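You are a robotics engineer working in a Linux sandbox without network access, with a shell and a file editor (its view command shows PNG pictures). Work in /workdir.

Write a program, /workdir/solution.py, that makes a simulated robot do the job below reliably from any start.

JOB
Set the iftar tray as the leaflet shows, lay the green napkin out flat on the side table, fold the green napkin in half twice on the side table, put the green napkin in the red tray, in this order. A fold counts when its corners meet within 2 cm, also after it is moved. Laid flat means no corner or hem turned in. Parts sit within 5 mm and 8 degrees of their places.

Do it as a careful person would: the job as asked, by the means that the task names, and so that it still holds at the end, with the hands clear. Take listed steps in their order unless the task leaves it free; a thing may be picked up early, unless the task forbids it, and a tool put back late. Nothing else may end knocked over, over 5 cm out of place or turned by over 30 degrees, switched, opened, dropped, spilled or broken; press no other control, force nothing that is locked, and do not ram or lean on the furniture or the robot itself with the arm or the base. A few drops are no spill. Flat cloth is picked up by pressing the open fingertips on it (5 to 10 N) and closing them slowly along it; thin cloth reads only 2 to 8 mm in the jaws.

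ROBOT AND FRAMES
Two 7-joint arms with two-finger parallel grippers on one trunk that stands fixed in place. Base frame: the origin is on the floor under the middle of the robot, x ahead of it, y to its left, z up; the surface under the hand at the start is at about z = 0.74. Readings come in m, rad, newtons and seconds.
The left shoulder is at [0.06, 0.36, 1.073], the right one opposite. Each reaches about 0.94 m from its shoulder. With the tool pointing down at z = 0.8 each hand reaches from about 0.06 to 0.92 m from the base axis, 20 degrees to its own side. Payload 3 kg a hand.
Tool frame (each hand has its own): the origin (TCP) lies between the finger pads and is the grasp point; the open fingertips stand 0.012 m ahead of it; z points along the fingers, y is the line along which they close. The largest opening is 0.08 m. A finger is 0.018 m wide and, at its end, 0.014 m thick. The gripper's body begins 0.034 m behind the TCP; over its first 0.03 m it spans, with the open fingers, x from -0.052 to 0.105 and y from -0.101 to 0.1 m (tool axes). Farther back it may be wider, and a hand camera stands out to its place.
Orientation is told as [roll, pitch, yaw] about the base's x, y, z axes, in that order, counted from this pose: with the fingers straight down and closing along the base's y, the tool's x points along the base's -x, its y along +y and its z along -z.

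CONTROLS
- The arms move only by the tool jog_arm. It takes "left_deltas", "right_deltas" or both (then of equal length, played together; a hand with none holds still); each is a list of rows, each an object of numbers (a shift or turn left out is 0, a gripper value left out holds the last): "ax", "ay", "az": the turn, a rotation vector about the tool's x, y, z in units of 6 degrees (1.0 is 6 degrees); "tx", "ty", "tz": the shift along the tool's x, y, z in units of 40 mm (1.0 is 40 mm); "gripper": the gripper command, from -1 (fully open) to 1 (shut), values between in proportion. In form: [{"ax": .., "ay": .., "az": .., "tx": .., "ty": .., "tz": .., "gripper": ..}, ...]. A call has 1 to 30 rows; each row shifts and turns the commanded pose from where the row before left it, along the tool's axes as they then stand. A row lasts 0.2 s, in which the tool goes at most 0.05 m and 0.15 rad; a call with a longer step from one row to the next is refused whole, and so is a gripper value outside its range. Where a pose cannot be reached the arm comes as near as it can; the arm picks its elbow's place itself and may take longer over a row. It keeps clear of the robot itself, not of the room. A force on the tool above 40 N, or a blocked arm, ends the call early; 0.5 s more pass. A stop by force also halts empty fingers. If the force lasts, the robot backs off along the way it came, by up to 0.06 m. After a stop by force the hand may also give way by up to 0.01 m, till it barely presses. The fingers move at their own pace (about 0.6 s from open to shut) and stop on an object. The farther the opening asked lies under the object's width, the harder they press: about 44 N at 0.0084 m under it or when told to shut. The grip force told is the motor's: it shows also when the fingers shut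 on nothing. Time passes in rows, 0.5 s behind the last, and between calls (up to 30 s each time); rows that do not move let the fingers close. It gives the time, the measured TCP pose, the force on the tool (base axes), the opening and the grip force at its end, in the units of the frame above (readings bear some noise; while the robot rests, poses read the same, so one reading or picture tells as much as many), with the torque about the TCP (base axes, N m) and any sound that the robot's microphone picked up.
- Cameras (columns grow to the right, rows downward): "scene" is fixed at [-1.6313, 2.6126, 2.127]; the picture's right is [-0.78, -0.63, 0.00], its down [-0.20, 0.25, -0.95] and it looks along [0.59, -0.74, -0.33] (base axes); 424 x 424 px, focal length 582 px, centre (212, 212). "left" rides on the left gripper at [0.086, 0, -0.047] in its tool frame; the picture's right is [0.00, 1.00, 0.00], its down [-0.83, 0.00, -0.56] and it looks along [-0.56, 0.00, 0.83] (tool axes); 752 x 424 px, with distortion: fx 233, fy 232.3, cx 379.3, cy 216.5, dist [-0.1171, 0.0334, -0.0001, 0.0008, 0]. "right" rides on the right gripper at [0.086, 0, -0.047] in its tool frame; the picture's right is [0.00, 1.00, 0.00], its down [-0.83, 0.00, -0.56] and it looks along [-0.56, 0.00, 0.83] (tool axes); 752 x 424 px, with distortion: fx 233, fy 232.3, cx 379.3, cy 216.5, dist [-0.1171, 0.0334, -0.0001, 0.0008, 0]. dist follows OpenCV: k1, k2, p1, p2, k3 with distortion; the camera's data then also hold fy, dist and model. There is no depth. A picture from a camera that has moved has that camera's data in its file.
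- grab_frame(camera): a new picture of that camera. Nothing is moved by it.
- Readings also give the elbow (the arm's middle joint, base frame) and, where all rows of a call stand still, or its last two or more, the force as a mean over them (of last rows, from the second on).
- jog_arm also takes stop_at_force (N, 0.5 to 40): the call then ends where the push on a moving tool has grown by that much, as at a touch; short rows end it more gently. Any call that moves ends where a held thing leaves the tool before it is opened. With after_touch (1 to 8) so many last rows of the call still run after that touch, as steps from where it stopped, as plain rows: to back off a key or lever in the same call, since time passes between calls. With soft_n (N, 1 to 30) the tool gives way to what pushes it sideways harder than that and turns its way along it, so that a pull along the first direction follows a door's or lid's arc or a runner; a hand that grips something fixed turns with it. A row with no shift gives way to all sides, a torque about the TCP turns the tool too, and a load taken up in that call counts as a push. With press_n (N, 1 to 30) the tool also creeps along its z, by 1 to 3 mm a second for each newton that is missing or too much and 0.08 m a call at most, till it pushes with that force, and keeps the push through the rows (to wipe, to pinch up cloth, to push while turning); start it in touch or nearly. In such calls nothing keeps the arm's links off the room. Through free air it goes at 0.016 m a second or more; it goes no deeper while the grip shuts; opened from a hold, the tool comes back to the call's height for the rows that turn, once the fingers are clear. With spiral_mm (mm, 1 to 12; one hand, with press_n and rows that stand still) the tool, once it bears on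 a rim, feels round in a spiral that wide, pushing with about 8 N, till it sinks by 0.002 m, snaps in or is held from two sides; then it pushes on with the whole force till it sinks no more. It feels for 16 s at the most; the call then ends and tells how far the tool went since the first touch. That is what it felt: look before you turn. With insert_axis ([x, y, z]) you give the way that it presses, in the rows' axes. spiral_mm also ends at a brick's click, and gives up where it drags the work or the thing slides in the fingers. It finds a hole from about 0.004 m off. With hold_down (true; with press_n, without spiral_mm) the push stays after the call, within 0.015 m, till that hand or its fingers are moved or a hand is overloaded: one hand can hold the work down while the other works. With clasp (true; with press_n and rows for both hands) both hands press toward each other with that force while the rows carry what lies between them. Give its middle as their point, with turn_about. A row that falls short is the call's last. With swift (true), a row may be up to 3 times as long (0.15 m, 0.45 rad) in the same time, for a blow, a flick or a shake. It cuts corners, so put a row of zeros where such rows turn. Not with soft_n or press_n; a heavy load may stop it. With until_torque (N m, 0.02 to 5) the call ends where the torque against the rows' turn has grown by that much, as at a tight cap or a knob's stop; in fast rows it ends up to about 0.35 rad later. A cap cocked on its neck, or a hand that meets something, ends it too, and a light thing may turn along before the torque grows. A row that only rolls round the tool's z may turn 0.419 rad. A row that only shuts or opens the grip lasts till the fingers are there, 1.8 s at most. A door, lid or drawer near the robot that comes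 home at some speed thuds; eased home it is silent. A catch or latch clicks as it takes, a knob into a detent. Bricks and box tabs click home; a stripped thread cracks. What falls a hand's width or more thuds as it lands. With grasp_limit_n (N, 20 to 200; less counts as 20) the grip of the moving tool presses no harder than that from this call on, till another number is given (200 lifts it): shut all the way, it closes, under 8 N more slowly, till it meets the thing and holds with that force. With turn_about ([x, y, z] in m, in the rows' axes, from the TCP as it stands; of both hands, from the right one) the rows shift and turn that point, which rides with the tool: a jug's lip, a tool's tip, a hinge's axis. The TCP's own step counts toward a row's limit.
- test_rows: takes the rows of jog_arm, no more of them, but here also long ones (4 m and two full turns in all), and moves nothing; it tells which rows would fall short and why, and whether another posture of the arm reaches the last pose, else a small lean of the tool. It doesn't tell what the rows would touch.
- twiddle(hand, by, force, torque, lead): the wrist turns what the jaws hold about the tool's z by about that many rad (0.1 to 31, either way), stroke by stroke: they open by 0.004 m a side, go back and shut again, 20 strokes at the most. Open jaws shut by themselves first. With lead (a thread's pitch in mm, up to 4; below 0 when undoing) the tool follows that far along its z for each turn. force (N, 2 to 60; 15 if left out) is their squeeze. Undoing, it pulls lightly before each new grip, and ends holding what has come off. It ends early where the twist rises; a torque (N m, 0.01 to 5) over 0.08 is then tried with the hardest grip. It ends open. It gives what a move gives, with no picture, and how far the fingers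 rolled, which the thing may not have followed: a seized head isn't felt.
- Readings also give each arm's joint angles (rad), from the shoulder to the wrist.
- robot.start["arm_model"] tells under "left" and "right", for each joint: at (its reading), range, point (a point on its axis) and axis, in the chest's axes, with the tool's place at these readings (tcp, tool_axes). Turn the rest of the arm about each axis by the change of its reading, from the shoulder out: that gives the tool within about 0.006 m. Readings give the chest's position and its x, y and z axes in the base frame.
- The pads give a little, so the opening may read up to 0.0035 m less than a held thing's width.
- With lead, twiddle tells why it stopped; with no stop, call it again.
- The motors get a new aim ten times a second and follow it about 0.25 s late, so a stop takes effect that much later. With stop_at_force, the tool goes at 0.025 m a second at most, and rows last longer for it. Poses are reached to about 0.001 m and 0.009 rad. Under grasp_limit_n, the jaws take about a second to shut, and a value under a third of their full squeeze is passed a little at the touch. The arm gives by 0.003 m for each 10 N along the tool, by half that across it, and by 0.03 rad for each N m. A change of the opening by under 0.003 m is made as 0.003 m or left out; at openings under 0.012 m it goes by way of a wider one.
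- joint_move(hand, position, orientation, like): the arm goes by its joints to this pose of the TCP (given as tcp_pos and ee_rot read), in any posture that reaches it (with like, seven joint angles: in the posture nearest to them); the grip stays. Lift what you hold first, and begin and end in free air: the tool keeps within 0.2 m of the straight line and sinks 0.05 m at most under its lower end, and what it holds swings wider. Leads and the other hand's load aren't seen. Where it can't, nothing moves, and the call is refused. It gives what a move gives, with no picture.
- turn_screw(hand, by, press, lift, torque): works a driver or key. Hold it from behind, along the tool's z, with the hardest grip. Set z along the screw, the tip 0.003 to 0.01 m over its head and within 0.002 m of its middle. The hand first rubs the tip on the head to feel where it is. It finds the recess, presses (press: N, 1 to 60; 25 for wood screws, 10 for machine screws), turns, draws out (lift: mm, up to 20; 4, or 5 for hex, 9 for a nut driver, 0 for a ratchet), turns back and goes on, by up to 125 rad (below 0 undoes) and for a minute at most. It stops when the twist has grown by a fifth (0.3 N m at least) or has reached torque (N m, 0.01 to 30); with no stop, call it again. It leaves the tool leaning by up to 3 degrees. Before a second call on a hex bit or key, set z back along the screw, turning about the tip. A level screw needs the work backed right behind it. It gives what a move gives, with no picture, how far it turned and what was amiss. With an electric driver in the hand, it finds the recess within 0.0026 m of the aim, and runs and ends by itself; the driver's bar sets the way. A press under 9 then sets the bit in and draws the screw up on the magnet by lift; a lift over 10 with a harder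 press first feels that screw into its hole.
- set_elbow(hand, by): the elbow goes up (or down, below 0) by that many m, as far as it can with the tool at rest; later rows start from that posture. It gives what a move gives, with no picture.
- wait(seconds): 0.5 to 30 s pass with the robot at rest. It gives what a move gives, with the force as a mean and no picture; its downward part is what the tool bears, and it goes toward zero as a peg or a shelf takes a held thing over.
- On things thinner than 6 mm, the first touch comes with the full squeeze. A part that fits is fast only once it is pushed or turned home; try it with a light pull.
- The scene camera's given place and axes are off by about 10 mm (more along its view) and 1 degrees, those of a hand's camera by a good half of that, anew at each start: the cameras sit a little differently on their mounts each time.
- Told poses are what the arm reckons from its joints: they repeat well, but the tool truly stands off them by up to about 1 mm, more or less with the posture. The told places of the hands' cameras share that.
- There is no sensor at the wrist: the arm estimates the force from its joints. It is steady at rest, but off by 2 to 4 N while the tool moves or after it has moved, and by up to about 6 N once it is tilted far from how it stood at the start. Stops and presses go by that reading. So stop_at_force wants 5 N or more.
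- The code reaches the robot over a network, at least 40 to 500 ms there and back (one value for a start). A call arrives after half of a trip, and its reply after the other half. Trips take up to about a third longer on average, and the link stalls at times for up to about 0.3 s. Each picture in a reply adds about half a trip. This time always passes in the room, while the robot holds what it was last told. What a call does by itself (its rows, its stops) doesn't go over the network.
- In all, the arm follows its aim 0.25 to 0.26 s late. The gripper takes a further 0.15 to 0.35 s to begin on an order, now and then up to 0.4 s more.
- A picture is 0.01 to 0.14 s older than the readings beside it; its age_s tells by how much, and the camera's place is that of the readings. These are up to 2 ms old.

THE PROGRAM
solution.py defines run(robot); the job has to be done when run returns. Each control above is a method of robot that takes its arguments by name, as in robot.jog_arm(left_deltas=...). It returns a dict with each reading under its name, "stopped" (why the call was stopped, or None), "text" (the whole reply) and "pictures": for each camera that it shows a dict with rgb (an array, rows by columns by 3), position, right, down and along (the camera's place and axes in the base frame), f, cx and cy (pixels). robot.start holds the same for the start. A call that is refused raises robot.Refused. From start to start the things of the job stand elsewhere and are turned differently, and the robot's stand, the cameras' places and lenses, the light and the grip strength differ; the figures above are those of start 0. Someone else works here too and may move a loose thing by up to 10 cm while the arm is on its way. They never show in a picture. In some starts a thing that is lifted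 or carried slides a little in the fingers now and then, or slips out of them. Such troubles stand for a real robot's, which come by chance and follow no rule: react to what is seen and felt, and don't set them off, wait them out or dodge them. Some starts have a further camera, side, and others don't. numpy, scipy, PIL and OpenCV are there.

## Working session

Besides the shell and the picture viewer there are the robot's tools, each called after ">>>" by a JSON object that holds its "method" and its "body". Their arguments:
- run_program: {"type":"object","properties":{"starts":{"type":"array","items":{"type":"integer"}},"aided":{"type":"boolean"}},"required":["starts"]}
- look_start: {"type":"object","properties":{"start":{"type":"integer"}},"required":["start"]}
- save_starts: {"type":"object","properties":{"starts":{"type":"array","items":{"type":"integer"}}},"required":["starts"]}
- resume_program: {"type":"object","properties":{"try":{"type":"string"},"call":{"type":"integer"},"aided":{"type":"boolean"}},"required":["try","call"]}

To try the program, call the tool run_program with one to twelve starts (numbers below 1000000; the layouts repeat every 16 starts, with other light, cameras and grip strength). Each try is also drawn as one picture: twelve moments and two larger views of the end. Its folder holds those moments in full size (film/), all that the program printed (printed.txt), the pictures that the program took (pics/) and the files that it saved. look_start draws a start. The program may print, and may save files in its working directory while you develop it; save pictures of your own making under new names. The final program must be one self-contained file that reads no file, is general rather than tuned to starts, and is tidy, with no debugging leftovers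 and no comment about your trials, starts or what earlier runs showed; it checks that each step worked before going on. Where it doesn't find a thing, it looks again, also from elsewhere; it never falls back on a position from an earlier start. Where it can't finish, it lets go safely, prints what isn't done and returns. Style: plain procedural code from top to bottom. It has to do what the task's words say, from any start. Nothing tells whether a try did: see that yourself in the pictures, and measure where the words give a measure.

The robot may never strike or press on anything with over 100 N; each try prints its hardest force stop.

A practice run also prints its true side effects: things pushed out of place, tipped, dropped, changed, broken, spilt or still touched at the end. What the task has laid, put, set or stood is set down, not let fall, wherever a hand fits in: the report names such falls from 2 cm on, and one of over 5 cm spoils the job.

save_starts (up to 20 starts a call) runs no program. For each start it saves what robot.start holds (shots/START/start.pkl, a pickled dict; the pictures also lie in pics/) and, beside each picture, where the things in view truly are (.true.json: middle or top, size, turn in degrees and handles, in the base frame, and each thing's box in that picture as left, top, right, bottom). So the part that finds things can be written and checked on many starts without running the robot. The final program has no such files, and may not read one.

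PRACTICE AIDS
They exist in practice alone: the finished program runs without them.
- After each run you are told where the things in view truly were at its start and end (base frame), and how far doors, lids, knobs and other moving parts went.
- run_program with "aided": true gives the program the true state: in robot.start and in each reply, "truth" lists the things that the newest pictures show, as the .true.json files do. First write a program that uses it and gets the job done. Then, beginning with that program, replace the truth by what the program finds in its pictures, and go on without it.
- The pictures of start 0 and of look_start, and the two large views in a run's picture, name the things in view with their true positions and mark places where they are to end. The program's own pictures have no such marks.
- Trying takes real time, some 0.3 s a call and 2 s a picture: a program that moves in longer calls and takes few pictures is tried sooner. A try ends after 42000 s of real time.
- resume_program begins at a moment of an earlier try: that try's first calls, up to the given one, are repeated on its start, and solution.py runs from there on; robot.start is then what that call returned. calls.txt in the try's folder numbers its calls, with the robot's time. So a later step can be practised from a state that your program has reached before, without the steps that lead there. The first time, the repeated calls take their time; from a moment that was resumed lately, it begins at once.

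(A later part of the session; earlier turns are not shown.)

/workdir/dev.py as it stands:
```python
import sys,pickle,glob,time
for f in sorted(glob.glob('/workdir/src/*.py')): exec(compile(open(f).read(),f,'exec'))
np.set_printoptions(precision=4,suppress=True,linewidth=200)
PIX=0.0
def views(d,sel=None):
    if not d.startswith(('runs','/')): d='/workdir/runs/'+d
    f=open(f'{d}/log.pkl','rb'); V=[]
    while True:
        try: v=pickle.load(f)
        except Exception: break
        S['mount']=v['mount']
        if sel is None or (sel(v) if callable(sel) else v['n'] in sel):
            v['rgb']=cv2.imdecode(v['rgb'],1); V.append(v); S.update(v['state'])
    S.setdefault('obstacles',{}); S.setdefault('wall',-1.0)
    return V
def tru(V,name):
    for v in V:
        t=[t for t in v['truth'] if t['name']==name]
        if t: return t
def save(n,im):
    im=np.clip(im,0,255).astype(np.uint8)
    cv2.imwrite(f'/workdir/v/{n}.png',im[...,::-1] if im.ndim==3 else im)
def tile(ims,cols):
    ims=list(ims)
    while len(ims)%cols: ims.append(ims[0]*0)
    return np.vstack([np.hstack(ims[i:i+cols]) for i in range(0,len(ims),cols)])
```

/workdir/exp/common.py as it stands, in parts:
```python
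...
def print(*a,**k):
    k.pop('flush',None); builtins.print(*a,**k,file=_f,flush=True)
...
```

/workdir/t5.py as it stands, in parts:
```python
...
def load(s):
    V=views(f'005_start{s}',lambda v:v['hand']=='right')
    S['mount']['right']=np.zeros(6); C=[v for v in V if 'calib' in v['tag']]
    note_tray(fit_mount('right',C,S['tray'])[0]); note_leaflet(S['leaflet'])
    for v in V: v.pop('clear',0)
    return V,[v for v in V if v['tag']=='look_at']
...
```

```bash
cd /workdir && cat src/j_cloth.py
```

```text
# ---------------------------------------------------------------- handling cloth

PINCH_GAP = 0.04
PINCH_Z = TABLE_Z + TIP + 0.005
TOWARD_ROBOT = direction(180)
# Ways of drawing hanging cloth down onto the table: distance still to go, height, and the hands' roll.
FLAT_LAY = ((0.29, 0.32, 20), (0.25, 0.28, 20), (0.12, 0.13, 20), (0.03, 0.045, 20), (0.0, 0.03, 20))
BRUSHING = ((0.23, 0.18, 25), (0.22, 0.15, 25), (0.18, 0.138, 25), (0.145, 0.128, 25), (0.1, 0.11, 25))
HALF_LAY = BRUSHING + ((0.055, 0.08, 25), (0.02, 0.045, 30), (0.0, 0.029, 30))
QUARTER_LAY = BRUSHING + ((0.055, 0.08, 20), (0.02, 0.045, 12), (0.0, 0.026, 5))


def holds_cloth(hand):
    return 0.0011 < gap(hand) < 0.012


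def shut_on_cloth(hand):
    jog({hand: [{"gripper": grip_value(0.022)}, {"gripper": 1.0}, {}]}, grasp_limit_n=200)
    return holds_cloth(hand)


def pinch(poses):
    """Press the open fingertips on the cloth, close them along it and lift a little."""
    for hand, (place, axes) in poses.items():
        travel(hand, (place + 0.05 * UP, axes), 0.86, PINCH_GAP)
    follow({hand: [(place + rise * UP, axes) for rise in (0.012, 0.005, 0.0)] for hand, (place, axes) in poses.items()}, step=0.015)
    closing = [{"gripper": grip_value(opening)} for opening in (0.033, 0.026, 0.019, 0.012, 0.0)]
    jog({hand: [{}] * 4 + closing + [{}] for hand in poses}, press_n=7, grasp_limit_n=200)
    follow({hand: [(place + 0.02 * UP, axes)] for hand, (place, axes) in poses.items()}, step=0.007)
    require(all(holds_cloth(hand) for hand in poses), "the pinch took no cloth")


def rolled(axes, way, roll):
    """The axes with the wrist leaned along way."""
    return turn(np.cross(UP, at(way, 0)), roll) @ axes


def pair(middle, way, span, z, pitches, roll=0.0):
    """Poses of both hands, facing each other span apart on a line across way."""
    return {hand: (at(middle - side * left_of(way) * span / 2, z), rolled(attitude(heading(way) + 90 * side, pitch), way, roll))
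            for hand, side, pitch in zip(HANDS, (1, -1), pitches)}


def laying(end, span, pitches, profile):
    return [pair(end - back * TOWARD_ROBOT, TOWARD_ROBOT, span, TABLE_Z + height, pitches, roll) for back, height, roll in profile]


def free_around(points):
    """How far these places on the table keep from its edges, the tray and the leaflet."""
    front, left = S["table"]
    beyond = np.vstack([np.abs(within(S["tray"], points)) - TRAY_HALF, np.abs(within(S["leaflet"], points) - [0, 0.1]) - [0.215, 0.1]])
    apart = np.linalg.norm(np.maximum(beyond, 0), axis=1) + np.minimum(beyond.max(1), 0)
    return min(points[:, 0].min() - front, left - points[:, 1].max(), apart.min())


def best_end(width, span, pitches, profile):
    """Where beside the tray a lay of cloth of this width should end, to leave cloth and arms the most room."""
    swept = np.array(list(itertools.product(np.linspace(0, profile[0][0] + 0.01, 7), np.linspace(-width / 2, width / 2, 7))))

    def room(end):
        reach = min(reach_margin(hand, *poses[hand]) for poses in laying(end, span, pitches, (profile[0], profile[-1])) for hand in HANDS)
        return min(free_around(end + swept), reach + 0.015, 0.04) + 0.1 * reach - 0.05 * end[1]

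    return max(plan_grid([0.25, S["tray"][1] + 0.2], [0.46, S["tray"][1] + 0.46], 0.0125).reshape(-1, 2), key=room)


def best_laying(width, *manner):
    return laying(best_end(width, *manner), *manner)


def flat_end():
    return best_end(0.32, 0.267, (-25, -20), FLAT_LAY)


def let_go(hands, opening, shift):
    """Open the fingers a little, draw them off the cloth by shift[hand], and rise."""
    jog({hand: [{"gripper": grip_value(opening)}] for hand in hands})
    paths = {}
    for hand in hands:
        place, axes = pose(hand)
        level = attitude(angles_of(hand, axes)[0], -12)
        paths[hand] = [(place + at(shift[hand], 0.03), axes), (place + at(shift[hand], 0.05), axes), in_reach(hand, at(place, 0.96), level)]
    follow(paths if feasible(paths) else {hand: path[:2] for hand, path in paths.items()}, step=0.025)


# ---------------------------------------------------------------- spreading the napkin

HANGING = np.array([0.5, 0.18])       # where both hands can work on the napkin in the air
HANGING_Z = 1.36


def grips_on(napkin):
    """Poses in which the right hand can pinch the napkin near a corner, with both fingertips well on the cloth."""
    for corner, diagonal in corners_of(napkin):
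        for (along, inward), side in itertools.product(((0.06, 0.03), (0.06, 0.06), (0.09, 0.03), (0.09, 0.06)), (1, -1)):
            hem, across = direction(diagonal - 45 * side), direction(diagonal + 45 * side)
            xy = corner + (along - 0.003) * hem + (inward - 0.003) * across
            tips = xy + np.outer([-0.027, 0.027], hem)
            if min(depth_in(napkin, tip) for tip in tips) > 0.014 and free_around(tips) > 0.025:
                poses = ((at(xy, PINCH_Z), attitude(heading(across) + more, pitch)) for pitch in (0, -12, 12, -22, 22) for more in (0, 180))
                yield from itertools.islice((p for p in poses if reach_margin("right", *p) > 0.005 and clearance(*p, PINCH_GAP) > 0.008), 1)


def lift_napkin(napkin, skip):
    """Pinch the napkin with the right hand and hold it high."""
    grips = list(itertools.islice(grips_on(napkin), 6))
    require(grips, "there is no room to pinch the napkin")
    place, axes = grips[skip % len(grips)]
    park("left")
    pinch({"right": (place, axes)})
    clear = place[:2] + 0.4 * (napkin["middle"] - place[:2])
    follow({"right": [in_reach("right", at(clear, 0.95), axes), in_reach("right", at(clear, 1.15), attitude(60, -30)),
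                      (at(HANGING, 1.28), attitude(60, -45)), (at(HANGING, 1.55), attitude(60, -70))]})
    require(holds_cloth("right"), "the napkin slipped out")


def fingers_up(twist, pitch=-160):
    return axes_of([twist, *angles_of("left", attitude(-110, pitch))[1:]])


def take_lowest_corner():
    """Take the hanging napkin's lowest corner with the left hand, and let it hang from that."""
    beside, below = at(HANGING + [0.06, 0.2], 1.2), at(HANGING + [0.05, 0.045], 1.165)
    follow({"left": [(beside + [-0.05, 0.1, 0], attitude(-110, -50)), (beside, attitude(-110, -100))]}, opening=MAX_GAP)
    views = [look("left")]
    for twist in (-170, -110, -50, 10):
        move("left", below + 0.07 * at(unit(fingers_up(twist)[:2, 0]), 0), fingers_up(twist))
        views.append(look("left"))
    found = lowest_tip(views, pose("right")[0] + [0.02, 0.02, 0])
    require(found and found[0][2] < 1.3, "no corner of the napkin hangs free")
    tip, way, plane = found
    twist = min(range(-140, 40, 3), key=lambda a: abs(fingers_up(a)[:2, 1] @ direction(plane)))
    follow({"left": [(tip - 0.045 * UP, fingers_up(twist)), (tip + 0.02 * way, fingers_up(twist))]}, step=0.03)
    require(shut_on_cloth("left"), "the left hand missed the corner")
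    level = pose("right")[1]
    follow({"left": [(at(HANGING + [0, 0.12], 1.27), fingers_up(twist, -90)), (at(HANGING + [0, 0.12], 1.33), attitude(RELEASE))],
            "right": [(at(HANGING - [0, 0.06], 1.43), level), (at(HANGING - [0, 0.13], 1.33), level)]}, step=0.03)
    set_fingers("right", MAX_GAP)
    follow({"right": [(at(HANGING - [0, 0.3], 1.33), level), (at(HANGING + [0.03, -0.25], 1.1), attitude(100, -60)), WATCHING]})


RELEASE = 10
WATCHING = at(HANGING + [0.03, -0.2], 1.12), attitude(100, -65)


def turn_and_watch(yaws):
    """Turn the hanging napkin before the right camera. Gives the views as if the camera had gone round it."""
    views = []
    for yaw in yaws:
        follow({"left": [(at(HANGING, HANGING_Z), attitude(yaw))] * (3 if views else 10)})
        view = look("right")
        clear_pixels(view)
        back = turn(UP, -angles_of("left", pose("left")[1])[0])
        views.append(dict(view, tool=(back @ (view["tool"][0] - pose("left")[0]), back @ view["tool"][1])))
    return views


def take_side_corner():
    """Take a corner next to the one that the left hand holds with the right hand."""
    for _ in range(2):
        worth, corner, wing = wing_in(turn_and_watch(range(-205, 71, 25)))
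        if worth < 0.8:
            continue
        curl = -np.sign(left_of(wing) @ corner[:2])
        twist = curl * (180 - heading(wing)) % 360
        if not 10 < twist < 160:
            continue
        yaw = -80 + curl * (twist - 10)
        follow({"left": [(at(HANGING, HANGING_Z), attitude(yaw))] * 8})
        place = pose("left")[0] + turn(UP, yaw) @ (corner + 0.015 * wing - 0.016 * unit(corner))
        axes = attitude(100, -100)
        move("right", place - 0.08 * at(direction(100), 0), axes, opening=0.05)
        move("right", place, axes, step=0.02)
        if shut_on_cloth("right"):
            return
        follow({"right": [(place - 0.08 * at(direction(100), 0), axes), WATCHING]}, opening=MAX_GAP)
    require(False, "no side corner of the napkin could be taken")


def lay_flat(end):
    """Stretch the hem between the two hands, and draw the napkin down onto the table behind it."""
    (top, axes), low = pose("left"), pose("right")[0]
    span, yaw = np.linalg.norm(top - low), angles_of("left", axes)[0]
    steps = []
    for part in np.linspace(0, 1, 7)[1:]:
        middle = (1 - part) * (top + low) / 2 + part * np.array([0.54, end[1], 1.14])
        half = unit((1 - part) * unit(top - low) + [0, part, 0]) * span / 2
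        steps.append({"left": (middle + half, axes_of([yaw + part * (-90 - yaw), -25 * part, 0])),
                      "right": (middle - half, attitude(100 - 10 * part, -100 + 80 * part))})
    follow_together(steps)
    require(all(holds_cloth(hand) for hand in HANDS), "a corner slipped out")
    follow_together(laying(end, span, (-25, -20), FLAT_LAY), step=0.025)
    let_go(HANDS, 0.06, {"left": [-0.015, 0.025], "right": [-0.015, -0.025]})


def trail_down(hand):
    """Lay the napkin that hangs from this hand on the table, its lowest corner trailing, and let it go."""
    axes = attitude(-60 if hand == "left" else 60)
    way = direction(200)
    end = flat_end() - [0, 0.04]
    if pose(hand)[0][2] > 0.95:
        profile = ((0.3, 1.17), (0.3, 1.12), (0.16, 0.92), (0.04, 0.79), (0.0, 0.768))
        follow({hand: [in_reach(hand, at(end - back * way, z), axes) for back, z in profile]}, step=0.04)
    else:
        move(hand, at(pose(hand)[0], 0.775), step=0.025)
    let_go([hand], 0.06, {hand: 0.015 * way})


def spread(napkin, skip):
    lift_napkin(napkin, skip)
    take_lowest_corner()
    take_side_corner()
    lay_flat(flat_end())


# ---------------------------------------------------------------- folding the napkin, and putting it in the tray

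def fold_line(napkin, ends, way):
    """Middle, way and span for a pair of hands on the napkin's middle line, the left hand near ends[0]."""
    left, right = (halfway(napkin, xy, way) for xy in ends)
    return (left + right) / 2, left_of(unit(left - right)), np.linalg.norm(left - right)


def fold_once(napkin):
    """Pinch the middle line, lift it till both halves hang together, and lay them down."""
    edge, way, width = edge_toward(napkin, TOWARD_ROBOT)
    middle, way, span = fold_line(napkin, edge - way * width / 2 + np.outer([-0.12, 0.12], left_of(way)), way)
    lay = best_laying(0.31, span, (0, 0), HALF_LAY)
    pinch(pair(middle, way, span, PINCH_Z, (0, 0)))
    follow_together([pair(middle, way, span, 0.92, (0, 0), 10)] + lay, step=0.022)
    let_go(HANDS, 0.02, dict.fromkeys(HANDS, 0.025 * TOWARD_ROBOT))


def fold_again(napkin):
    """Lifting the middle of the folded edge raises a ridge in both layers; the other hand takes its open end."""
    edge, outward, width = edge_toward(napkin, TOWARD_ROBOT)
    middle, way, _ = fold_line(napkin, edge - np.outer([width - 0.025, 0.025], outward), -left_of(outward))
    middle, span = middle + 0.00775 * outward, width - 0.0345
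    lay = best_laying(0.24, span + 0.003, (-8, -16), QUARTER_LAY)
    pinch({"right": pair(middle, way, span, PINCH_Z, (-22, -16))["right"]})
    move("right", *pair(middle, way, span, 0.79, (-22, -16))["right"], step=0.015)
    travel("left", pair(middle, way, span, 0.82, (-22, -16))["left"], 0.86, 0.05)
    move("left", *pair(middle, way, span, 0.758, (-22, -16))["left"], step=0.015)
    require(shut_on_cloth("left"), "the left hand missed the ridge")
    follow_together([pair(middle, way, span + 0.003, z, (-8, -16)) for z in (0.8, 0.92)] + lay, step=0.022)
    let_go(HANDS, 0.02, dict.fromkeys(HANDS, 0.004 * TOWARD_ROBOT))


def way_into_tray():
    """Pitch, way and poses with which the right hand draws the folded napkin over the rim into the tray's free end."""
    way = min((direction(S["tray"][2] + more) for more in (0, 90, 180)), key=lambda w: w[1])
    profile = ((-0.17, 0.78), (-0.14, 0.805), (-0.08, 0.805), (-0.03, 0.785), (0.0, 0.78), (0.04, 0.775), (0.064, 0.774))
    options = []
    for pitch, aside, roll in itertools.product((0, 12, 22, -10, -18), (0, 0.012, -0.012), (25, 0, -15)):
        middle = placed(S["tray"], FREE_END - [0, 0.006]) + aside * left_of(way)
        axes = attitude(heading(way) - 90, pitch)
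        path = [(at(middle + along * way, z), rolled(axes, way, roll * (along > 0.05))) for along, z in profile]
        room = min(min(clearance(*p, 0.02), reach_margin("right", *p) + 0.015, 0.015) for p in path)
        options.append((room - 0.0001 * abs(pitch) - 0.3 * abs(aside) + 0.0001 * roll, pitch, way, path))
    return max(options, key=lambda option: option[0])[1:]


def draw_into_tray(napkin):
    """Take the standing edge of the second fold and draw the napkin along, so that its corners stay on each other."""
    edge, outward, _ = edge_toward(napkin, TOWARD_ROBOT)
    pitch, way, path = way_into_tray()
    xy, axes = edge - 0.01 * outward, attitude(heading(outward) - 90, pitch)
    park("left")
    travel("right", (at(xy, 0.8), axes), 0.88, PINCH_GAP)
    move("right", at(xy, 0.761), axes, step=0.015)
    require(shut_on_cloth("right"), "the right hand missed the folded edge")
    follow({"right": [(at(xy, 0.775), axes)] + path}, step=0.02)
    let_go(["right"], 0.02, {"right": 0.04 * (path[-1][1][:2, 2] @ -way) * way})


def free_the_hands():
    """After a step on the napkin broke off: put down what is held, and take both hands away."""
    holding = [hand for hand in HANDS if holds_cloth(hand)]
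    if len(holding) == 2 and pose("left")[0][2] < 0.95:
        follow({hand: [(at(pose(hand)[0], 0.78), pose(hand)[1])] for hand in HANDS}, step=0.025)
        let_go(HANDS, 0.05, dict.fromkeys(HANDS, [0, 0]))
        holding = []
    for hand in HANDS[::-1]:
        if hand not in holding[:1]:
            if pose(hand)[0][2] < 0.765:
                move(hand, at(pose(hand)[0], 0.77), step=0.015)
            set_fingers(hand, 0.06)
            move(hand, pose(hand)[0] - 0.05 * pose(hand)[1][:, 2])
            park(hand)
    for hand in holding[:1]:
        trail_down(hand)
        park(hand)


def see_to_napkin(done):
    """Look at the napkin and do what comes next with it, till it lies folded in the tray."""
    middle, heaps = flat_end() + [0.13, -0.05], 0
    for _ in range(16):
        try:
            park("right")
            park("left")
            napkin = see_napkin("left", middle)
            middle = napkin["middle"]
            if "half" in done and lies_as(napkin, 0.156, 0.156, 0.016):
                done.add("folded")
                if (np.abs(within(S["tray"], napkin["outline"])) < TRAY_HALF).all():
                    done.add("in tray")
                    return
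                draw_into_tray(napkin)
            elif "flat" in done and lies_as(napkin, NAPKIN + 0.002, 0.153, 0.016):
                done.add("half")
                fold_again(napkin)
            elif lies_as(napkin, NAPKIN + 0.002, NAPKIN + 0.002, 0.012):
                done.add("flat")
                fold_once(napkin)
            else:
                done.discard("folded")
                heaps += 1
                spread(napkin, heaps - 1)
        except RuntimeError as trouble:
            print(f"With the napkin: {trouble}.")
            free_the_hands()
```

```bash
cd /workdir && cat src/h_napkin.py src/i_air.py; cat exp/common.py
```

```text
# ---------------------------------------------------------------- seeing the napkin

NAPKIN = 0.30
CHECK = 0.029         # from stripe to stripe of its pattern; a stripe runs along each hem
CLOTH_CELL = 0.001


def napkin_in(view, middle, z=TABLE_Z + 0.002):
    """The napkin's outline (counter-clockwise from above) and the plan it was taken from, or None."""
    grid = plan_grid(middle - 0.36, middle + 0.36, CLOTH_CELL)
    rgb, valid = plan_of(view, grid, z)
    red, green, blue = np.moveaxis(cv2.GaussianBlur(rgb, (0, 0), 0.8), -1, 0)
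    greenness = (green - red) / (green + 15)
    plain = np.median(greenness[valid & (np.abs(greenness) < 0.2)])
    mask = ((greenness > plain + 0.12) & (green > blue) & valid).astype(np.uint8)
    mask &= cv2.dilate(cv2.erode((greenness > plain + 0.22).astype(np.uint8), np.ones((5, 5))), np.ones((41, 41)))
    mask = cv2.morphologyEx(mask, cv2.MORPH_OPEN, np.ones((3, 3)))
    mask = cv2.morphologyEx(mask, cv2.MORPH_CLOSE, cv2.getStructuringElement(cv2.MORPH_ELLIPSE, (21, 21)))
    contour = max(cv2.findContours(mask, cv2.RETR_EXTERNAL, cv2.CHAIN_APPROX_NONE)[0], key=cv2.contourArea, default=None)
    if contour is None or cv2.contourArea(contour) * CLOTH_CELL ** 2 < 0.004:
        return None
    filled = cv2.fillPoly(np.zeros_like(mask), [contour], 1)
    outline = grid[contour[:, 0, 1], contour[:, 0, 0]]
    if cv2.contourArea(outline.astype(np.float32), oriented=True) < 0:
        outline = outline[::-1]
    hidden = cv2.erode(valid.astype(np.uint8), np.ones((7, 7)), borderValue=0) == 0
    return {"outline": outline, "middle": grid[filled > 0].mean(0), "area": filled.sum() * CLOTH_CELL ** 2,
            "whole": not (hidden & (filled > 0)).any(), "origin": grid[0, 0], "light": np.log(rgb[..., 0] + 20)}


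def weave_at(napkin, xy):
    """The checked pattern round xy as a complex number: its clearness, and four times its heading."""
    cells = (xy + plan_grid([-0.02, -0.02], [0.02, 0.02], CLOTH_CELL) - napkin["origin"]) / CLOTH_CELL
    light = cv2.GaussianBlur(sample(napkin["light"], cells[..., ::-1]), (0, 0), 1.2)
    slope = np.gradient(light, axis=0) + 1j * np.gradient(light, axis=1)
    return (np.abs(slope) ** 2 * np.exp(4j * np.angle(slope))).sum() / ((np.abs(slope) ** 2).sum() + 1e-9)


def depth_in(napkin, xy):
    """How far xy lies inside the outline."""
    return cv2.pointPolygonTest(napkin["outline"].astype(np.float32), tuple(map(float, xy)), True)


def corners_of(napkin):
    """Tips of the outline, those most like a flat corner first, each with the heading of its diagonal."""
    outline, tips = napkin["outline"], []
    for i in range(0, len(outline), 2):
        sides = unit(outline[(i + 40) % len(outline)] - outline[i]), unit(outline[i - 40] - outline[i])
        inward = left_of(unit(sides[0] - sides[1]))
        if inward @ sides[0] > 0.3:
            weave = -weave_at(napkin, outline[i] + 0.04 * inward) * np.exp(-4j * np.radians(heading(inward)))
            tips.append((inward @ sides[0], weave, outline[i], heading(inward) + np.angle(weave, deg=True) / 4))
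    tips = [tip for tip in tips if all(tip[0] >= other[0] or np.linalg.norm(tip[2] - other[2]) > 0.03 for other in tips)]
    return [tip[2:] for tip in sorted(tips, key=lambda tip: abs(tip[0] - 0.7) - tip[1].real)]


def rectangle_of(napkin):
    """The least rectangle round the outline: its frame, its sides, and how far the outline stays from its corners."""
    centre, sides, angle = cv2.minAreaRect((napkin["outline"] / CLOTH_CELL).astype(np.float32))
    frame, sides = np.r_[np.array(centre) * CLOTH_CELL, angle], np.array(sides) * CLOTH_CELL
    if sides[0] < sides[1]:
        frame[2], sides = angle - 90, sides[::-1]
    corners = placed(frame, np.array([[1, 1], [-1, 1], [-1, -1], [1, -1]]) * sides / 2)
    return frame, sides, np.linalg.norm(napkin["outline"][:, None] - corners, axis=2).min(0)


def lies_as(napkin, length, width, slack):
    """Whether the napkin fills a rectangle of these sides right into its corners."""
    _, sides, missing = rectangle_of(napkin)
    return np.abs(sides - [length, width]).max() < slack and missing.max() < slack + 0.003 and napkin["area"] > 0.9 * length * width


def edge_toward(napkin, way):
    """The middle of the napkin's side that faces this way, its outward direction, and how far off the other side is."""
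    frame, sides, _ = rectangle_of(napkin)
    quarter = round((heading(way) - frame[2]) / 90)
    outward = direction(frame[2] + 90 * quarter)
    return frame[:2] + outward * sides[quarter % 2] / 2, outward, sides[quarter % 2]


def halfway(napkin, xy, way):
    """The napkin's middle on the line through xy along way, from its outline and its middle stripe."""
    local = within(np.r_[xy, heading(way)], napkin["outline"])
    ends = local[np.abs(local[:, 1]) < 0.004, 0]
    middle = (ends.min() + ends.max()) / 2
    strip = plan_grid([-1.5 * CHECK, -0.008], [1.5 * CHECK, 0.008], CLOTH_CELL)
    cells = (placed(np.r_[xy + middle * way, heading(way)], strip) - napkin["origin"]) / CLOTH_CELL
    light = sample(napkin["light"], cells[..., ::-1]).mean(1)
    stripe = np.angle((light - light.mean()) @ np.exp(2j * np.pi * strip[:, 0, 0] / CHECK)) * CHECK / (2 * np.pi)
    return xy + (middle + 0.6 * stripe) * way


def see_napkin(hand, middle, z=TABLE_Z + 0.002):
    """Look down on the napkin, from new places until it is wholly in the picture."""
    napkin, axes = None, attitude(-90 if hand == "left" else 90, 18)
    for aside in ([0, 0], [0, 0.15], [0.15, 0], [-0.15, 0], [0, -0.15], [0, -0.3]):
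        spot = napkin["middle"] if napkin else middle + aside
        camera = at(np.clip(spot, [0.36, -1], [0.62, 1]) + 0.04 * axes[:2, 0], 1.1)
        travel(hand, in_reach(hand, camera - axes @ CAMERA_PLACE, axes), 0.9)
        napkin = napkin_in(look(hand), spot, z)
        if napkin and napkin["whole"]:
            break
    require(napkin, "the napkin is not to be seen")
    return napkin


# ---------------------------------------------------------------- seeing the hanging napkin

def cloth_pixels(view):
    """1 where the picture shows the napkin."""
    if "cloth" not in view:
        red, green, blue = np.moveaxis(cv2.GaussianBlur(view["rgb"].astype(np.float32), (0, 0), 0.8), -1, 0)
        greenness = (green - red) / (green + 15)
        plain = np.median(greenness[np.abs(greenness) < 0.15])
        mask = ((greenness > plain + 0.14) & (green > 1.08 * blue)).astype(np.uint8)
        mask = cv2.morphologyEx(mask, cv2.MORPH_OPEN, np.ones((2, 2)))
        mask = cv2.morphologyEx(mask, cv2.MORPH_CLOSE, cv2.getStructuringElement(cv2.MORPH_ELLIPSE, (21, 21)))
        view["cloth"] = cv2.fillPoly(mask, cv2.findContours(mask, cv2.RETR_EXTERNAL, cv2.CHAIN_APPROX_SIMPLE)[0], 1)
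        view["paleness"] = -greenness
        view["off_cloth"] = ndimage.distance_transform_edt(1 - view["cloth"]).astype(np.float32) * clear_pixels(view)
    return view["cloth"]


def off_cloth(views, points):
    """How far each point lies outside the napkin's outline in the view that shows it farthest out, in metres."""
    points = np.asarray(points)
    rows = np.resize(points.reshape(-1, 3), (points.size // 3000 + 1, 1000, 3))
    farthest = 0
    for view in views:
        cloth_pixels(view)
        depth = (rows - camera_pose(view)[0]) @ camera_pose(view)[1][:, 2]
        farthest = np.maximum(farthest, sample(view["off_cloth"], project(view, rows)) * depth / view["f"])
    return farthest.ravel()[:points.size // 3].reshape(points.shape[:-1])


def hull_of(views, low, high, cell):
    """The points of a box that no view shows to be free of cloth."""
    points = np.stack(np.meshgrid(*(np.arange(a, b, cell) for a, b in zip(low, high)), indexing="ij"), -1).reshape(-1, 3)
    for view in views:
        points = points[off_cloth([view], points) < 0.004] if len(points) else points
    shown = sum(sample(cloth_pixels(view), project(view, points[:32000, None]))[:, 0] for view in views) if len(points) else 0
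    return points[:32000][shown > len(views) / 2].reshape(-1, 3)


def wing_axes(places):
    """Corners under a hand at the origin, with the ways up their hems and along their wings.

    A place is x, y, the distance from the hand, the wing's heading, and the hem's slant within the wing."""
    corners = np.column_stack([places[:, :2], -np.sqrt(places[:, 2] ** 2 - (places[:, :2] ** 2).sum(1))])
    wings = raised(direction(places[:, 3]).T, 0)
    ups = -corners / places[:, 2:3] + places[:, 4:5] * wings
    ups /= np.linalg.norm(ups, axis=1, keepdims=True)
    wings -= ups * (wings * ups).sum(1, keepdims=True)
    return corners, ups, wings / np.linalg.norm(wings, axis=1, keepdims=True)


def corner_match(views, places):
    """How well the views show at each place both sets of stripes, ending as they do at a corner."""
    corners, ups, wings = wing_axes(places)
    up, along = 0.005 + CHECK / 4 * np.arange(-4, 10), 0.005 + CHECK / 4 * np.arange(-4, 7)
    points = corners[:, None, None] + up[:, None, None] * ups[:, None, None] + along[:, None] * wings[:, None, None]
    stripes = np.array([3.0, -1, -1, -1] * 3)
    match = 0
    for view in views:
        pixels = project(view, points.reshape(len(places), -1, 3))
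        pale = sample(view["paleness"], pixels).reshape(points.shape[:3])
        spread = pale[:, 4:, 4:].std((1, 2)) + 0.02
        fit = 1
        for rows in (pale, pale.swapaxes(1, 2)):
            pattern = stripes[:rows.shape[1] - 4] - stripes[:rows.shape[1] - 4].mean()
            strength = pattern @ rows[:, 4:] / (len(pattern) * pattern.std())
            fit = fit * np.maximum(strength[:, 5:8].mean(1) - np.maximum(strength[:, :3].mean(1), 0), 0) / spread
        match = match + fit
    return match


def wing_in(views):
    """The freest side corner of a napkin that hangs by a corner from the origin: worth, place and way along its wing."""
    def outside(places, up, along):
        corners, ups, wings = wing_axes(places)
        return off_cloth(views, corners + up * ups + along * wings)

    def worth(places):
        free = np.minimum(outside(places, 0.02, -0.012), outside(places, -0.012, 0.005))
        edged = np.clip(free / 0.01, 0, 1) * (outside(places, 0.012, 0.012) < 0.005)
        return edged * corner_match(views, places)

    across = np.arange(-0.12, 0.12, 0.004)
    places = np.stack(np.meshgrid(across, across, 0.25, np.arange(0, 360, 15.0), 0), -1).reshape(-1, 5)
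    places = places[outside(places, 0.005, 0.008) < 0.005]
    places = places[(outside(places, 0.005, 0.04) < 0.008) & (outside(places, 0.01, -0.012) > 0.003)]
    places = np.vstack([places + [0, 0, more, 0, 0] for more in np.arange(0, 0.05, 0.004)])
    places = places[(outside(places, 0.012, 0.012) < 0.005) & (outside(places, -0.012, 0.005) > 0.002)][:30000]
    if not len(places):
        return 0.0, None, None
    chance = np.random.default_rng(0)
    for keep, scatter in ((200, 1.0), (60, 0.7), (20, 0.4)):
        places = places[np.argsort(-worth(places))[:keep]]
        steps = chance.normal(size=(25 * len(places), 5)) * [0.0025, 0.0025, 0.0025, 8, 0.08]
        places = np.vstack([places, np.repeat(places, 25, 0) + scatter * steps])
    best = places[[worth(places).argmax()]]
    corners, _, wings = wing_axes(best)
    return worth(best)[0], corners[0], wings[0]


def lowest_tip(views, top):
    """The lowest corner of the napkin that hangs from top, the way from it into the cloth and its plane's heading, or None."""
    hull = hull_of(views, top - [0.15, 0.15, 0.46], top + [0.15, 0.15, -0.12], 0.006)
    if len(hull) < 50:
        return None
    tip = hull[hull[:, 2] < hull[:, 2].min() + 0.01].mean(0)
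    for _ in range(2):
        way = unit(hull[np.linalg.norm(hull - tip, axis=1) < 0.06].mean(0) - tip)
        ends = []
        for view in views:
            here, beyond = project(view, [tip, tip - 0.01 * way])
            pixels = np.argwhere(cloth_pixels(view))[:, ::-1] - here
            ends.append(here + pixels[(pixels @ unit(beyond - here) - 0.6 * np.linalg.norm(pixels, axis=1)).argmax()])
        tip = least_squares(lambda p: np.ravel([project(view, p) for view in views]) - np.ravel(ends), tip, loss="cauchy", f_scale=4).x
    section = hull[np.abs(np.linalg.norm(hull - tip, axis=1) - 0.04) < 0.008]
    if len(section) < 5:
        return None
    way = unit(section.mean(0) - tip)
    return tip - 0.006 * way, way, heading(np.linalg.eigh(np.cov(section[:, :2].T))[1][:, 1])


import pickle, time, builtins, sys, traceback
np.set_printoptions(precision=4,suppress=True,linewidth=200)
cv2.setNumThreads(1)
_f=open('log.txt','w'); _p=open('log.pkl','wb')
def print(*a,**k):
    k.pop('flush',None); builtins.print(*a,**k,file=_f,flush=True)
def tr(name):
    return [t for t in S.get('truth',[]) if t['name']==name]
def _truth(r):
    if r.get('truth'):
        names={t['name'] for t in r['truth']}
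        S['truth']=[t for t in S.get('truth',[]) if t['name'] not in names]+r['truth']
def look(hand,tag=''):
    r=S['robot'].grab_frame(camera=hand); _truth(r)
    v=dict(r['pictures'][hand],hand=hand,tool=pose(hand),gap=gap(hand))
    S['npic']=S.get('npic',-1)+1
    who='/'.join(f.name for f in traceback.extract_stack()[:-1] if f.name in globals() and f.name not in('run','main','_run'))
    pickle.dump(dict(v,rgb=cv2.imencode('.png',v['rgb'])[1],truth=r.get('truth'),poses={h:pose(h) for h in HANDS},tag=tag or who,n=S['npic'],mount={h:m.copy() for h,m in S['mount'].items()},state={k:S[k] for k in ('tray','leaflet','table','board','things') if k in S}),_p); _p.flush()
    print(f"  [pic {S['npic']} {hand} call {S['robot'].n} t {S['reading']['time']} {who}]")
    v['n']=S['npic']
    return v
def rep(h,tag=''):
    r=S['reading']; print(tag,'call',S['robot'].n,'t',r['time'],round(time.time()-S['t0']),r['stopped'],pose(h)[0],angles_of(h,pose(h)[1]).round(1),'F',force(h),'gap',gap(h),r[h+'_finger_force'],flush=True)
def nap():
    n=tr('green napkin')[0]; print('   napkin',n['own_corners'],n['lies_open'],n['top_z']); return np.array(n['own_corners']),np.array(n['centre'])
def keep(name):
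    pickle.dump({k:v for k,v in S.items() if k not in('robot','reading','t0','npic')},open(f'{name}.pkl','wb'))
def restore(path):
    S.update(pickle.load(open('/workdir/runs/'+path+'.pkl','rb')))
class Wrap:
    def __init__(s,r): s.r=r; s.n=0
    def __getattr__(s,k):
        a=getattr(s.r,k)
        if k in('start','Refused'): return a
        def f(**kw):
            s.n+=1; r=a(**kw); _truth(r)
            extra=[l for l in r['text'].split('\n') if not l.startswith(('time','left_','right_','chest','head pan','taken','left joints','right joints','stops so far'))]
            if extra and 'every row is in reach' not in r['text']: print('    !',s.n,k,' | '.join(extra)[:300])
            if 'right_elbow' in r and r['right_elbow'][1]<min(-0.47,S.get('elb',0)-0.01): S['elb']=r['right_elbow'][1]; print('    elbow',s.n,r['right_elbow'],[f.name for f in traceback.extract_stack()][-6:-2])
            return r
        return f
_run=globals().get('run')
def run(robot):
    robot=Wrap(robot)
    S.update(robot=robot,reading=robot.start,truth=robot.start.get('truth',[]),t0=time.time(),mount={h:np.zeros(6) for h in HANDS},obstacles={},wall=-1.0)
    try: (globals().get('main') or _run)(robot)
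    except Exception as e: print("EXC",repr(e),[(f.name,f.lineno) for f in traceback.extract_tb(e.__traceback__)][1:])
_TRAYS=np.array([[.552,-.247],[.529,-.245],[.491,-.283],[.422,-.032],[.424,-.219],[.45,-.042],[.49,-.126],[.411,-.118],[.537,-.228],[.464,.047],[.423,-.036],[.448,-.175],[.42,-.087],[.542,-.252],[.447,-.12],[.434,-.162]])
def layout():
    c=[t for t in tr('red tray') if 'centre' in t][0]['centre']; return int(np.linalg.norm(_TRAYS-c[:2],axis=1).argmin())
import os
START=int(os.getcwd().split('start')[-1]) if 'start' in os.getcwd() else -1
def spy(name,after=None):
    f=globals()[name]
    def g(*a,**k):
        short=lambda x:'{..}' if isinstance(x,dict) else '[..]' if isinstance(x,list) and x and isinstance(x[0],dict) else np.round(x,4) if isinstance(x,float) else x
        r=f(*a,**k); print(f"{name} call {S['robot'].n} t {S['reading']['time']}:",*[short(x) for x in a],'->',short(r))
        if after: after(r,*a)
        return r
    globals()[name]=g
def true_room():
    T=[t for t in tr('red tray') if 'centre' in t][0]; note_tray(np.r_[T['centre'][:2],T['yaw']])
    L=tr('iftar tray leaflet')[0]; note_leaflet(np.r_[placed(np.r_[L['centre'][:2],L['yaw']],[0,-0.096]),L['yaw']])
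    tb=tr('side table')[0]['top']; S['table']=(tb[0]-0.4,tb[1]+0.61); S['wall']=tb[1]-0.61
RUNNO=int(os.path.basename(os.getcwd())[:3]) if 'start' in os.getcwd() else -1
def seen(n,*a):
    F,sd,ms=rectangle_of(n); print('   area',round(n['area']/0.09,3),n['whole'],F.round(3),(sd*1000).round(),(ms*1000).round())
    if tr('green napkin'):
        C,c=nap(); print('   dist',sorted(int(1000*np.linalg.norm(a-b)) for a,b in itertools.combinations(C,2)))
def rel(r,*a):
    if tr('green napkin'):
        C=np.array(tr('green napkin')[0]['own_corners']); print('   rel',((C-pose('left')[0])@turn(UP,angles_of('left',pose('left')[1])[0])*1000).round().astype(int).tolist())
def spy_cloth():
    spy('see_napkin',seen); spy('pinch',lambda r,P:[rep(h,'   ') for h in P]); spy('lowest_tip',lambda *a:tr('green napkin') and nap()); spy('wing_in',rel)
    spy('shut_on_cloth',lambda r,h:rep(h,'   '))
    for n in ('lift_napkin','take_lowest_corner','take_side_corner','lay_flat','fold_once','fold_again','draw_into_tray','free_the_hands'): spy(n,lambda *a,n=n:keep(n+str(S['robot'].n)))
def jts(tag=''):
    print('   joints',tag,*[np.round(S['reading'][h+'_joint angles'],2) for h in HANDS],*[np.round(S['reading'][h+'_elbow'],2) for h in HANDS])
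def held(way,tag=''):
    C=np.array(tr('green napkin')[0]['own_corners']); m=(pose('left')[0]+pose('right')[0])/2
    L=np.column_stack([(C-m)[:,:2]@way,(C-m)[:,:2]@left_of(way),C[:,2]-TABLE_Z])
    print('  ',tag,'call',S['robot'].n,'h',int(1000*(m[2]-TABLE_Z)),(L*1000).round().astype(int).tolist(),'top',tr('green napkin')[0]['top_z'],[gap(h) for h in HANDS])
```

```bash
cd /workdir && cat exp/e15.py exp/e17.py exp/e13.py; cat runs/043_start3/log.txt | cut -c1-260 | head -60
```

```text
class Enough(Exception): pass
def main(robot):
    global spread,follow_together,shut_on_cloth
    restore('037_start3/lay_flat128'); spy_cloth()
    def spread(*a): raise Enough
    f0=follow_together; s0=shut_on_cloth
    def follow_together(steps,**k):
        jts(); way=lambda: -left_of(unit((pose('right')[0]-pose('left')[0])[:2]))
        f0(steps[:-7],**k); held(way(),'hung'); look('left'); look('right')
        f0(steps[-7:-3],**k); held(way(),'brushed')
        f0(steps[-3:],**k); held(way(),'laid'); jts(); look('left'); look('right')
    def shut_on_cloth(h):
        look(h); return s0(h)
    done=set(); see_to_napkin(done); print('DONE',done)
class Enough(Exception): pass
def main(robot):
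    global spread,fold_again
    restore('037_start3/lay_flat128'); spy_cloth()
    def spread(*a): raise Enough
    def fold_again(napkin):
        keep('half'); print('HALF at',robot.n)
        edge, outward, width = edge_toward(napkin, TOWARD_ROBOT)
        middle, way, _ = fold_line(napkin, edge - np.outer([width - 0.025, 0.025], outward), -left_of(outward))
        middle, span = middle + 0.00775 * outward, width - 0.0345
        def show(tag):
            look('left'); C=np.array(tr('green napkin')[0]['own_corners']); print(tag,(1000*np.column_stack([within(np.r_[middle,heading(way)],C[:,:2]),C[:,2]-.74])).round().astype(int).tolist(),gap('left'),gap('right'))
        lay = best_laying(0.24, span + 0.003, (-8, -16), QUARTER_LAY)
        travel("left", pair(middle, way, span+.04, 0.8, (-22, -16))["left"], 0.86, 0.07); show('flat')
        pinch({"right": pair(middle, way, span, PINCH_Z, (-22, -16))["right"]}); jts()
        move("left", *pair(middle, way, span, 0.77, (-22, -16))["left"]); show('pinched')
        for z,p in ((.79,-16),(.79,-2),(.81,4),(.83,4),(.79,-2)):
            move("right", *pair(middle, way, span, z, (-22, p))["right"], step=0.015); show((z,p))
        move("left", *pair(middle, way, span, 0.76, (-22, -16))["left"], step=0.015,opening=.05)
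        shut_on_cloth('left'); show('shut')
        for z in (.8,.92): follow_together([pair(middle, way, span + 0.003, z, (-8, -16))], step=0.022); show(z)
        follow_together(lay,step=.022); held(TOWARD_ROBOT); jts(); look('left')
        let_go(HANDS, 0.02, dict.fromkeys(HANDS, 0.004 * TOWARD_ROBOT)); held(TOWARD_ROBOT); raise Enough
    done=set(); see_to_napkin(done); print('DONE',done)
class Enough(Exception): pass
def main(robot):
    global RELEASE,spread,wing_in
    RELEASE=[10,-40,50,-90][START%4]
    true_room(); park('left'); calibrate('right'); park('right'); calibrate('left'); keep('cal'); print('cal',robot.n,'spot',choose_spot(),'release',RELEASE)
    w0=wing_in
    def wing_in(V):
        worth,c,w=w0(V)
        C=(np.array(tr('green napkin')[0]['own_corners'])-pose('left')[0])@turn(UP,angles_of('left',pose('left')[1])[0])
        if c is not None and np.linalg.norm(C-c,axis=1).min()>0.018: print('   WRONG',worth,c,w); worth=0
        return worth,c,w
    spy_cloth(); s0=spread
    def spread(n,k):
        if S['reading']['time']>230: raise Enough
        s0(n,k)
    done=set(); see_to_napkin(done); print('DONE',done)
    elbow 2 [-0.036, -0.57, 1.304] ['see_to_napkin', 'park', 'move', 'follow']
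  [pic 0 left call 14 t 188.9 see_to_napkin/see_napkin]
see_napkin call 14 t 188.9: left [0.5175 0.2555] -> {..}
   area 0.976 True [0.528 0.307 1.713] [305. 302.] [ 9.  4. 10.  4.]
   napkin [[0.669, 0.462, 0.741], [0.366, 0.453, 0.741], [0.379, 0.153, 0.741], [0.683, 0.159, 0.741]] 0.98 0.748
   dist [300, 303, 303, 304, 423, 432]
pinch call 24 t 209.8: {..} -> None
    call 24 t 209.8 157 None [0.5175 0.4267 0.7746] [-86.8  -0.1   0.4] F [-0.9  0.4  1.4] gap 0.0021 4.1
    call 24 t 209.8 157 None [0.5311 0.1871 0.7718] [93.4 -0.1  0.2] F [ 0.5  1.1 -1.4] gap 0.0018 30.9
    ! 29 test_rows left hand would fall short: row 6, 7 (row 6: joint 5, 6 at its end (1 is at the shoulder); short by 0.014 m and 0.052 rad; another posture of the arm reaches the last pose)
fold_once call 31 t 221.8: {..} -> None
    ! 37 test_rows left hand would fall short: row 3, 4 (row 3: joint 1, 5 at its end (1 is at the shoulder); short by 0.021 m and 0.017 rad; another posture of the arm reaches the last pose)
With the napkin: the left arm is stuck.
    ! 48 test_rows left hand would fall short: row 2, 3 (row 2: joint 1, 5 at its end (1 is at the shoulder); short by 0.036 m and 0.07 rad; another posture of the arm reaches the last pose)
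free_the_hands call 49 t 243.1: -> None
  [pic 1 left call 52 t 246.4 see_to_napkin/see_napkin]
see_napkin call 52 t 246.4: left [0.5304 0.3078] -> {..}
   area 0.514 True [ 0.491  0.291 89.474] [306. 156.] [4. 2. 8. 7.]
   napkin [[0.567, 0.44, 0.742], [0.565, 0.445, 0.741], [0.563, 0.14, 0.741], [0.563, 0.137, 0.741]] 0.52 0.753
   dist [3, 5, 300, 303, 305, 308]
HALF at 52
  [pic 2 left call 55 t 251.7 see_to_napkin/fold_again]
flat [[152, -83, 2], [157, -81, 1], [-148, -81, 1], [-151, -81, 1]] 0.0699 0.0801
pinch call 62 t 269.1: {..} -> None
    call 62 t 269.1 567 None [0.4226 0.2872 0.7715] [ -0.2  -0.3 -15.8] F [ 1.1  0.4 -3.9] gap 0.0034 8.3
   joints  [-0.36  0.59  0.49  2.05 -0.28  0.97 -2.83] [ 0.7   1.06  0.54  1.36 -0.98  0.88  1.64] [0.29 0.41 1.29] [ 0.27 -0.13  1.16]
  [pic 3 left call 65 t 270.0 see_to_napkin/fold_again]
pinched [[145, -67, 2], [151, -65, 1], [-147, -69, 1], [-149, -66, 1]] 0.0699 0.0034
  [pic 4 left call 68 t 271.4 see_to_napkin/fold_again]
(0.79, -16) [[141, -64, 2], [147, -62, 1], [-141, -63, 1], [-143, -61, 1]] 0.0699 0.0034
  [pic 5 left call 71 t 273.1 see_to_napkin/fold_again]
(0.79, -2) [[139, -63, 2], [145, -61, 1], [-140, -62, 1], [-141, -60, 1]] 0.0699 0.0034
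    ! 72 test_rows right hand would fall short: row 1 (row 1: the arm would meet the other arm; short by 0.019 m and 0.105 rad; no clear posture reaches the last pose from here; it does with the tool turned by [0.175, -0.192, -0.017] rad about the base axes)
With the napkin: a pose is out of reach.
EXC Refused('it found no way there; nothing moved') [('main', 1480), ('see_to_napkin', 1372), ('g', 1431), ('free_the_hands', 1342), ('park', 544), ('travel', 533), ('straighten', 528), ('swing_to', 518), ('f', 1410), ('call', 68), ('_answer', 54)]
```

```bash
cd /workdir && cat kin.py && cat t11.py && python3 - <<'E'
import pickle,numpy as np
s=pickle.load(open('shots/0/start.pkl','rb'))
for j in s['arm_model']['left']['joints'] if 'joints' in s['arm_model']['left'] else s['arm_model']['left']: print(j)
E
cat runs/043_start3/calls.txt | sed -n '160,185p' | cut -c1-200
```

```text
from dev import *
_st=pickle.load(open('/workdir/shots/0/start.pkl','rb')); AM=_st['arm_model']; CH=np.array([0,0,1.073])
def fk(h,q):
    m=AM[h]; R=np.eye(3); t=np.zeros(3); P=[];A=[]
    for p,a,d in zip(np.array(m['point']),np.array(m['axis']),q-np.array(m['at'])):
        P.append(R@p+t+CH); A.append(R@a); r=cv2.Rodrigues(unit(a)*d)[0]; t=t+R@(p-r@p); R=R@r
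    return R@m['tcp']+t+CH,R@np.array(m['tool_axes']).T,np.array(P),np.array(A)
def ik(h,q,p,Ax,n=25):
    lo,hi=np.array(AM[h]['range']).T; q=q.copy()
    for i in range(n):
        x,R,P,A=fk(h,q); e=np.r_[p-x,0.3*Rotation.from_matrix(Ax@R.T).as_rotvec()]
        J=np.vstack([np.cross(A,x-P).T,0.3*A.T]); Ji=J.T@np.linalg.inv(J@J.T+1e-4*np.eye(6))
        u=(2*q-lo-hi)/(hi-lo); g=-0.1*u**9; g[2]-=0.004*q[2]
        q=np.clip(q+np.clip(Ji@e+(np.eye(7)-Ji@J)@g,-.2,.2),lo,hi)
    return q,np.linalg.norm(e)
def walk(h,goals,q=None):
    q=np.array(AM[h]['at']) if q is None else q
    for p,Ax in goals:
        x,R=fk(h,q)[:2]; a,b=angles_of(h,R),angles_of(h,Ax); worst=0
        for s in np.linspace(0,1,16)[1:]:
            q,e=ik(h,q,x+s*(np.array(p)-x),axes_of(a+s*(b-a)),12); worst=max(worst,e)
    return q,worst
if __name__=='__main__':
  print(AM['left']['range'][6])
  for h,sg in (('right',1),('left',-1)):
    for y in (0.05,0.2,0.35):
      for z,pitch,tw in ((1.05,-90,0),(1.05,-135,0),(1.35,-90,180),(1.35,-45,0)):
        out=[]
        for yaw in (-20,10,40,70,100,130):
            A=attitude(sg*yaw,pitch)@turn(UP,tw)
            q,e=walk(h,[([0.48,y,z],attitude(sg*yaw,-60)),([0.48,y,z],A)]); out.append(f'{yaw}:'+('ok ' if e<0.004 else '-- ')+f'{q[4]:+.1f} {q[6]:+.1f}')
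        print(h,y,z,pitch,tw,' | '.join(out))
from dev import *
for s in (0,1,2,3,4,6,7,8,9,10,11,14):
    S.update(pickle.load(open(f'runs/037_start{s}/cal.pkl','rb'))); t=time.time(); out=[]
    for W,*m in ((.32,.267,(-25,-20),FLAT_LAY),(.31,.24,(0,0),HALF_LAY),(.24,.12,(-8,-16),QUARTER_LAY)):
        e=best_end(W,*m); st=laying(e,*m); swept = np.array(list(itertools.product(np.linspace(0,m[2][0][0], 7), np.linspace(-W / 2, W / 2, 7))))
        out.append(f"{e.round(3)} room {free_around(e+swept):.3f} reach {min(reach_margin(h,*p[h]) for p in st for h in HANDS):.3f} clear {min(clearance(*p[h],0.01) for p in st for h in HANDS):.3f}")
    print(s,*out,sep=' | ')
at
range
point
axis
slides
tcp
tool_axes
160 208.4 s test_rows
161 209.8 s jog_arm
162 209.9 s test_rows
163 218.3 s jog_arm
164 219.1 s jog_arm
165 220.3 s jog_arm
166 220.4 s test_rows
167 220.5 s test_rows
168 221.8 s jog_arm
169 221.8 s test_rows
170 223.2 s jog_arm
171 227.7 s joint_move
172 227.8 s test_rows
173 231.6 s jog_arm
174 231.7 s test_rows
175 232.8 s jog_arm
176 232.9 s test_rows
177 233.9 s jog_arm
178 234.0 s test_rows
179 234.8 s jog_arm
180 234.9 s test_rows
181 236.5 s jog_arm
182 237.7 s jog_arm
183 237.8 s test_rows
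184 239.1 s jog_arm
185 239.2 s test_rows
```

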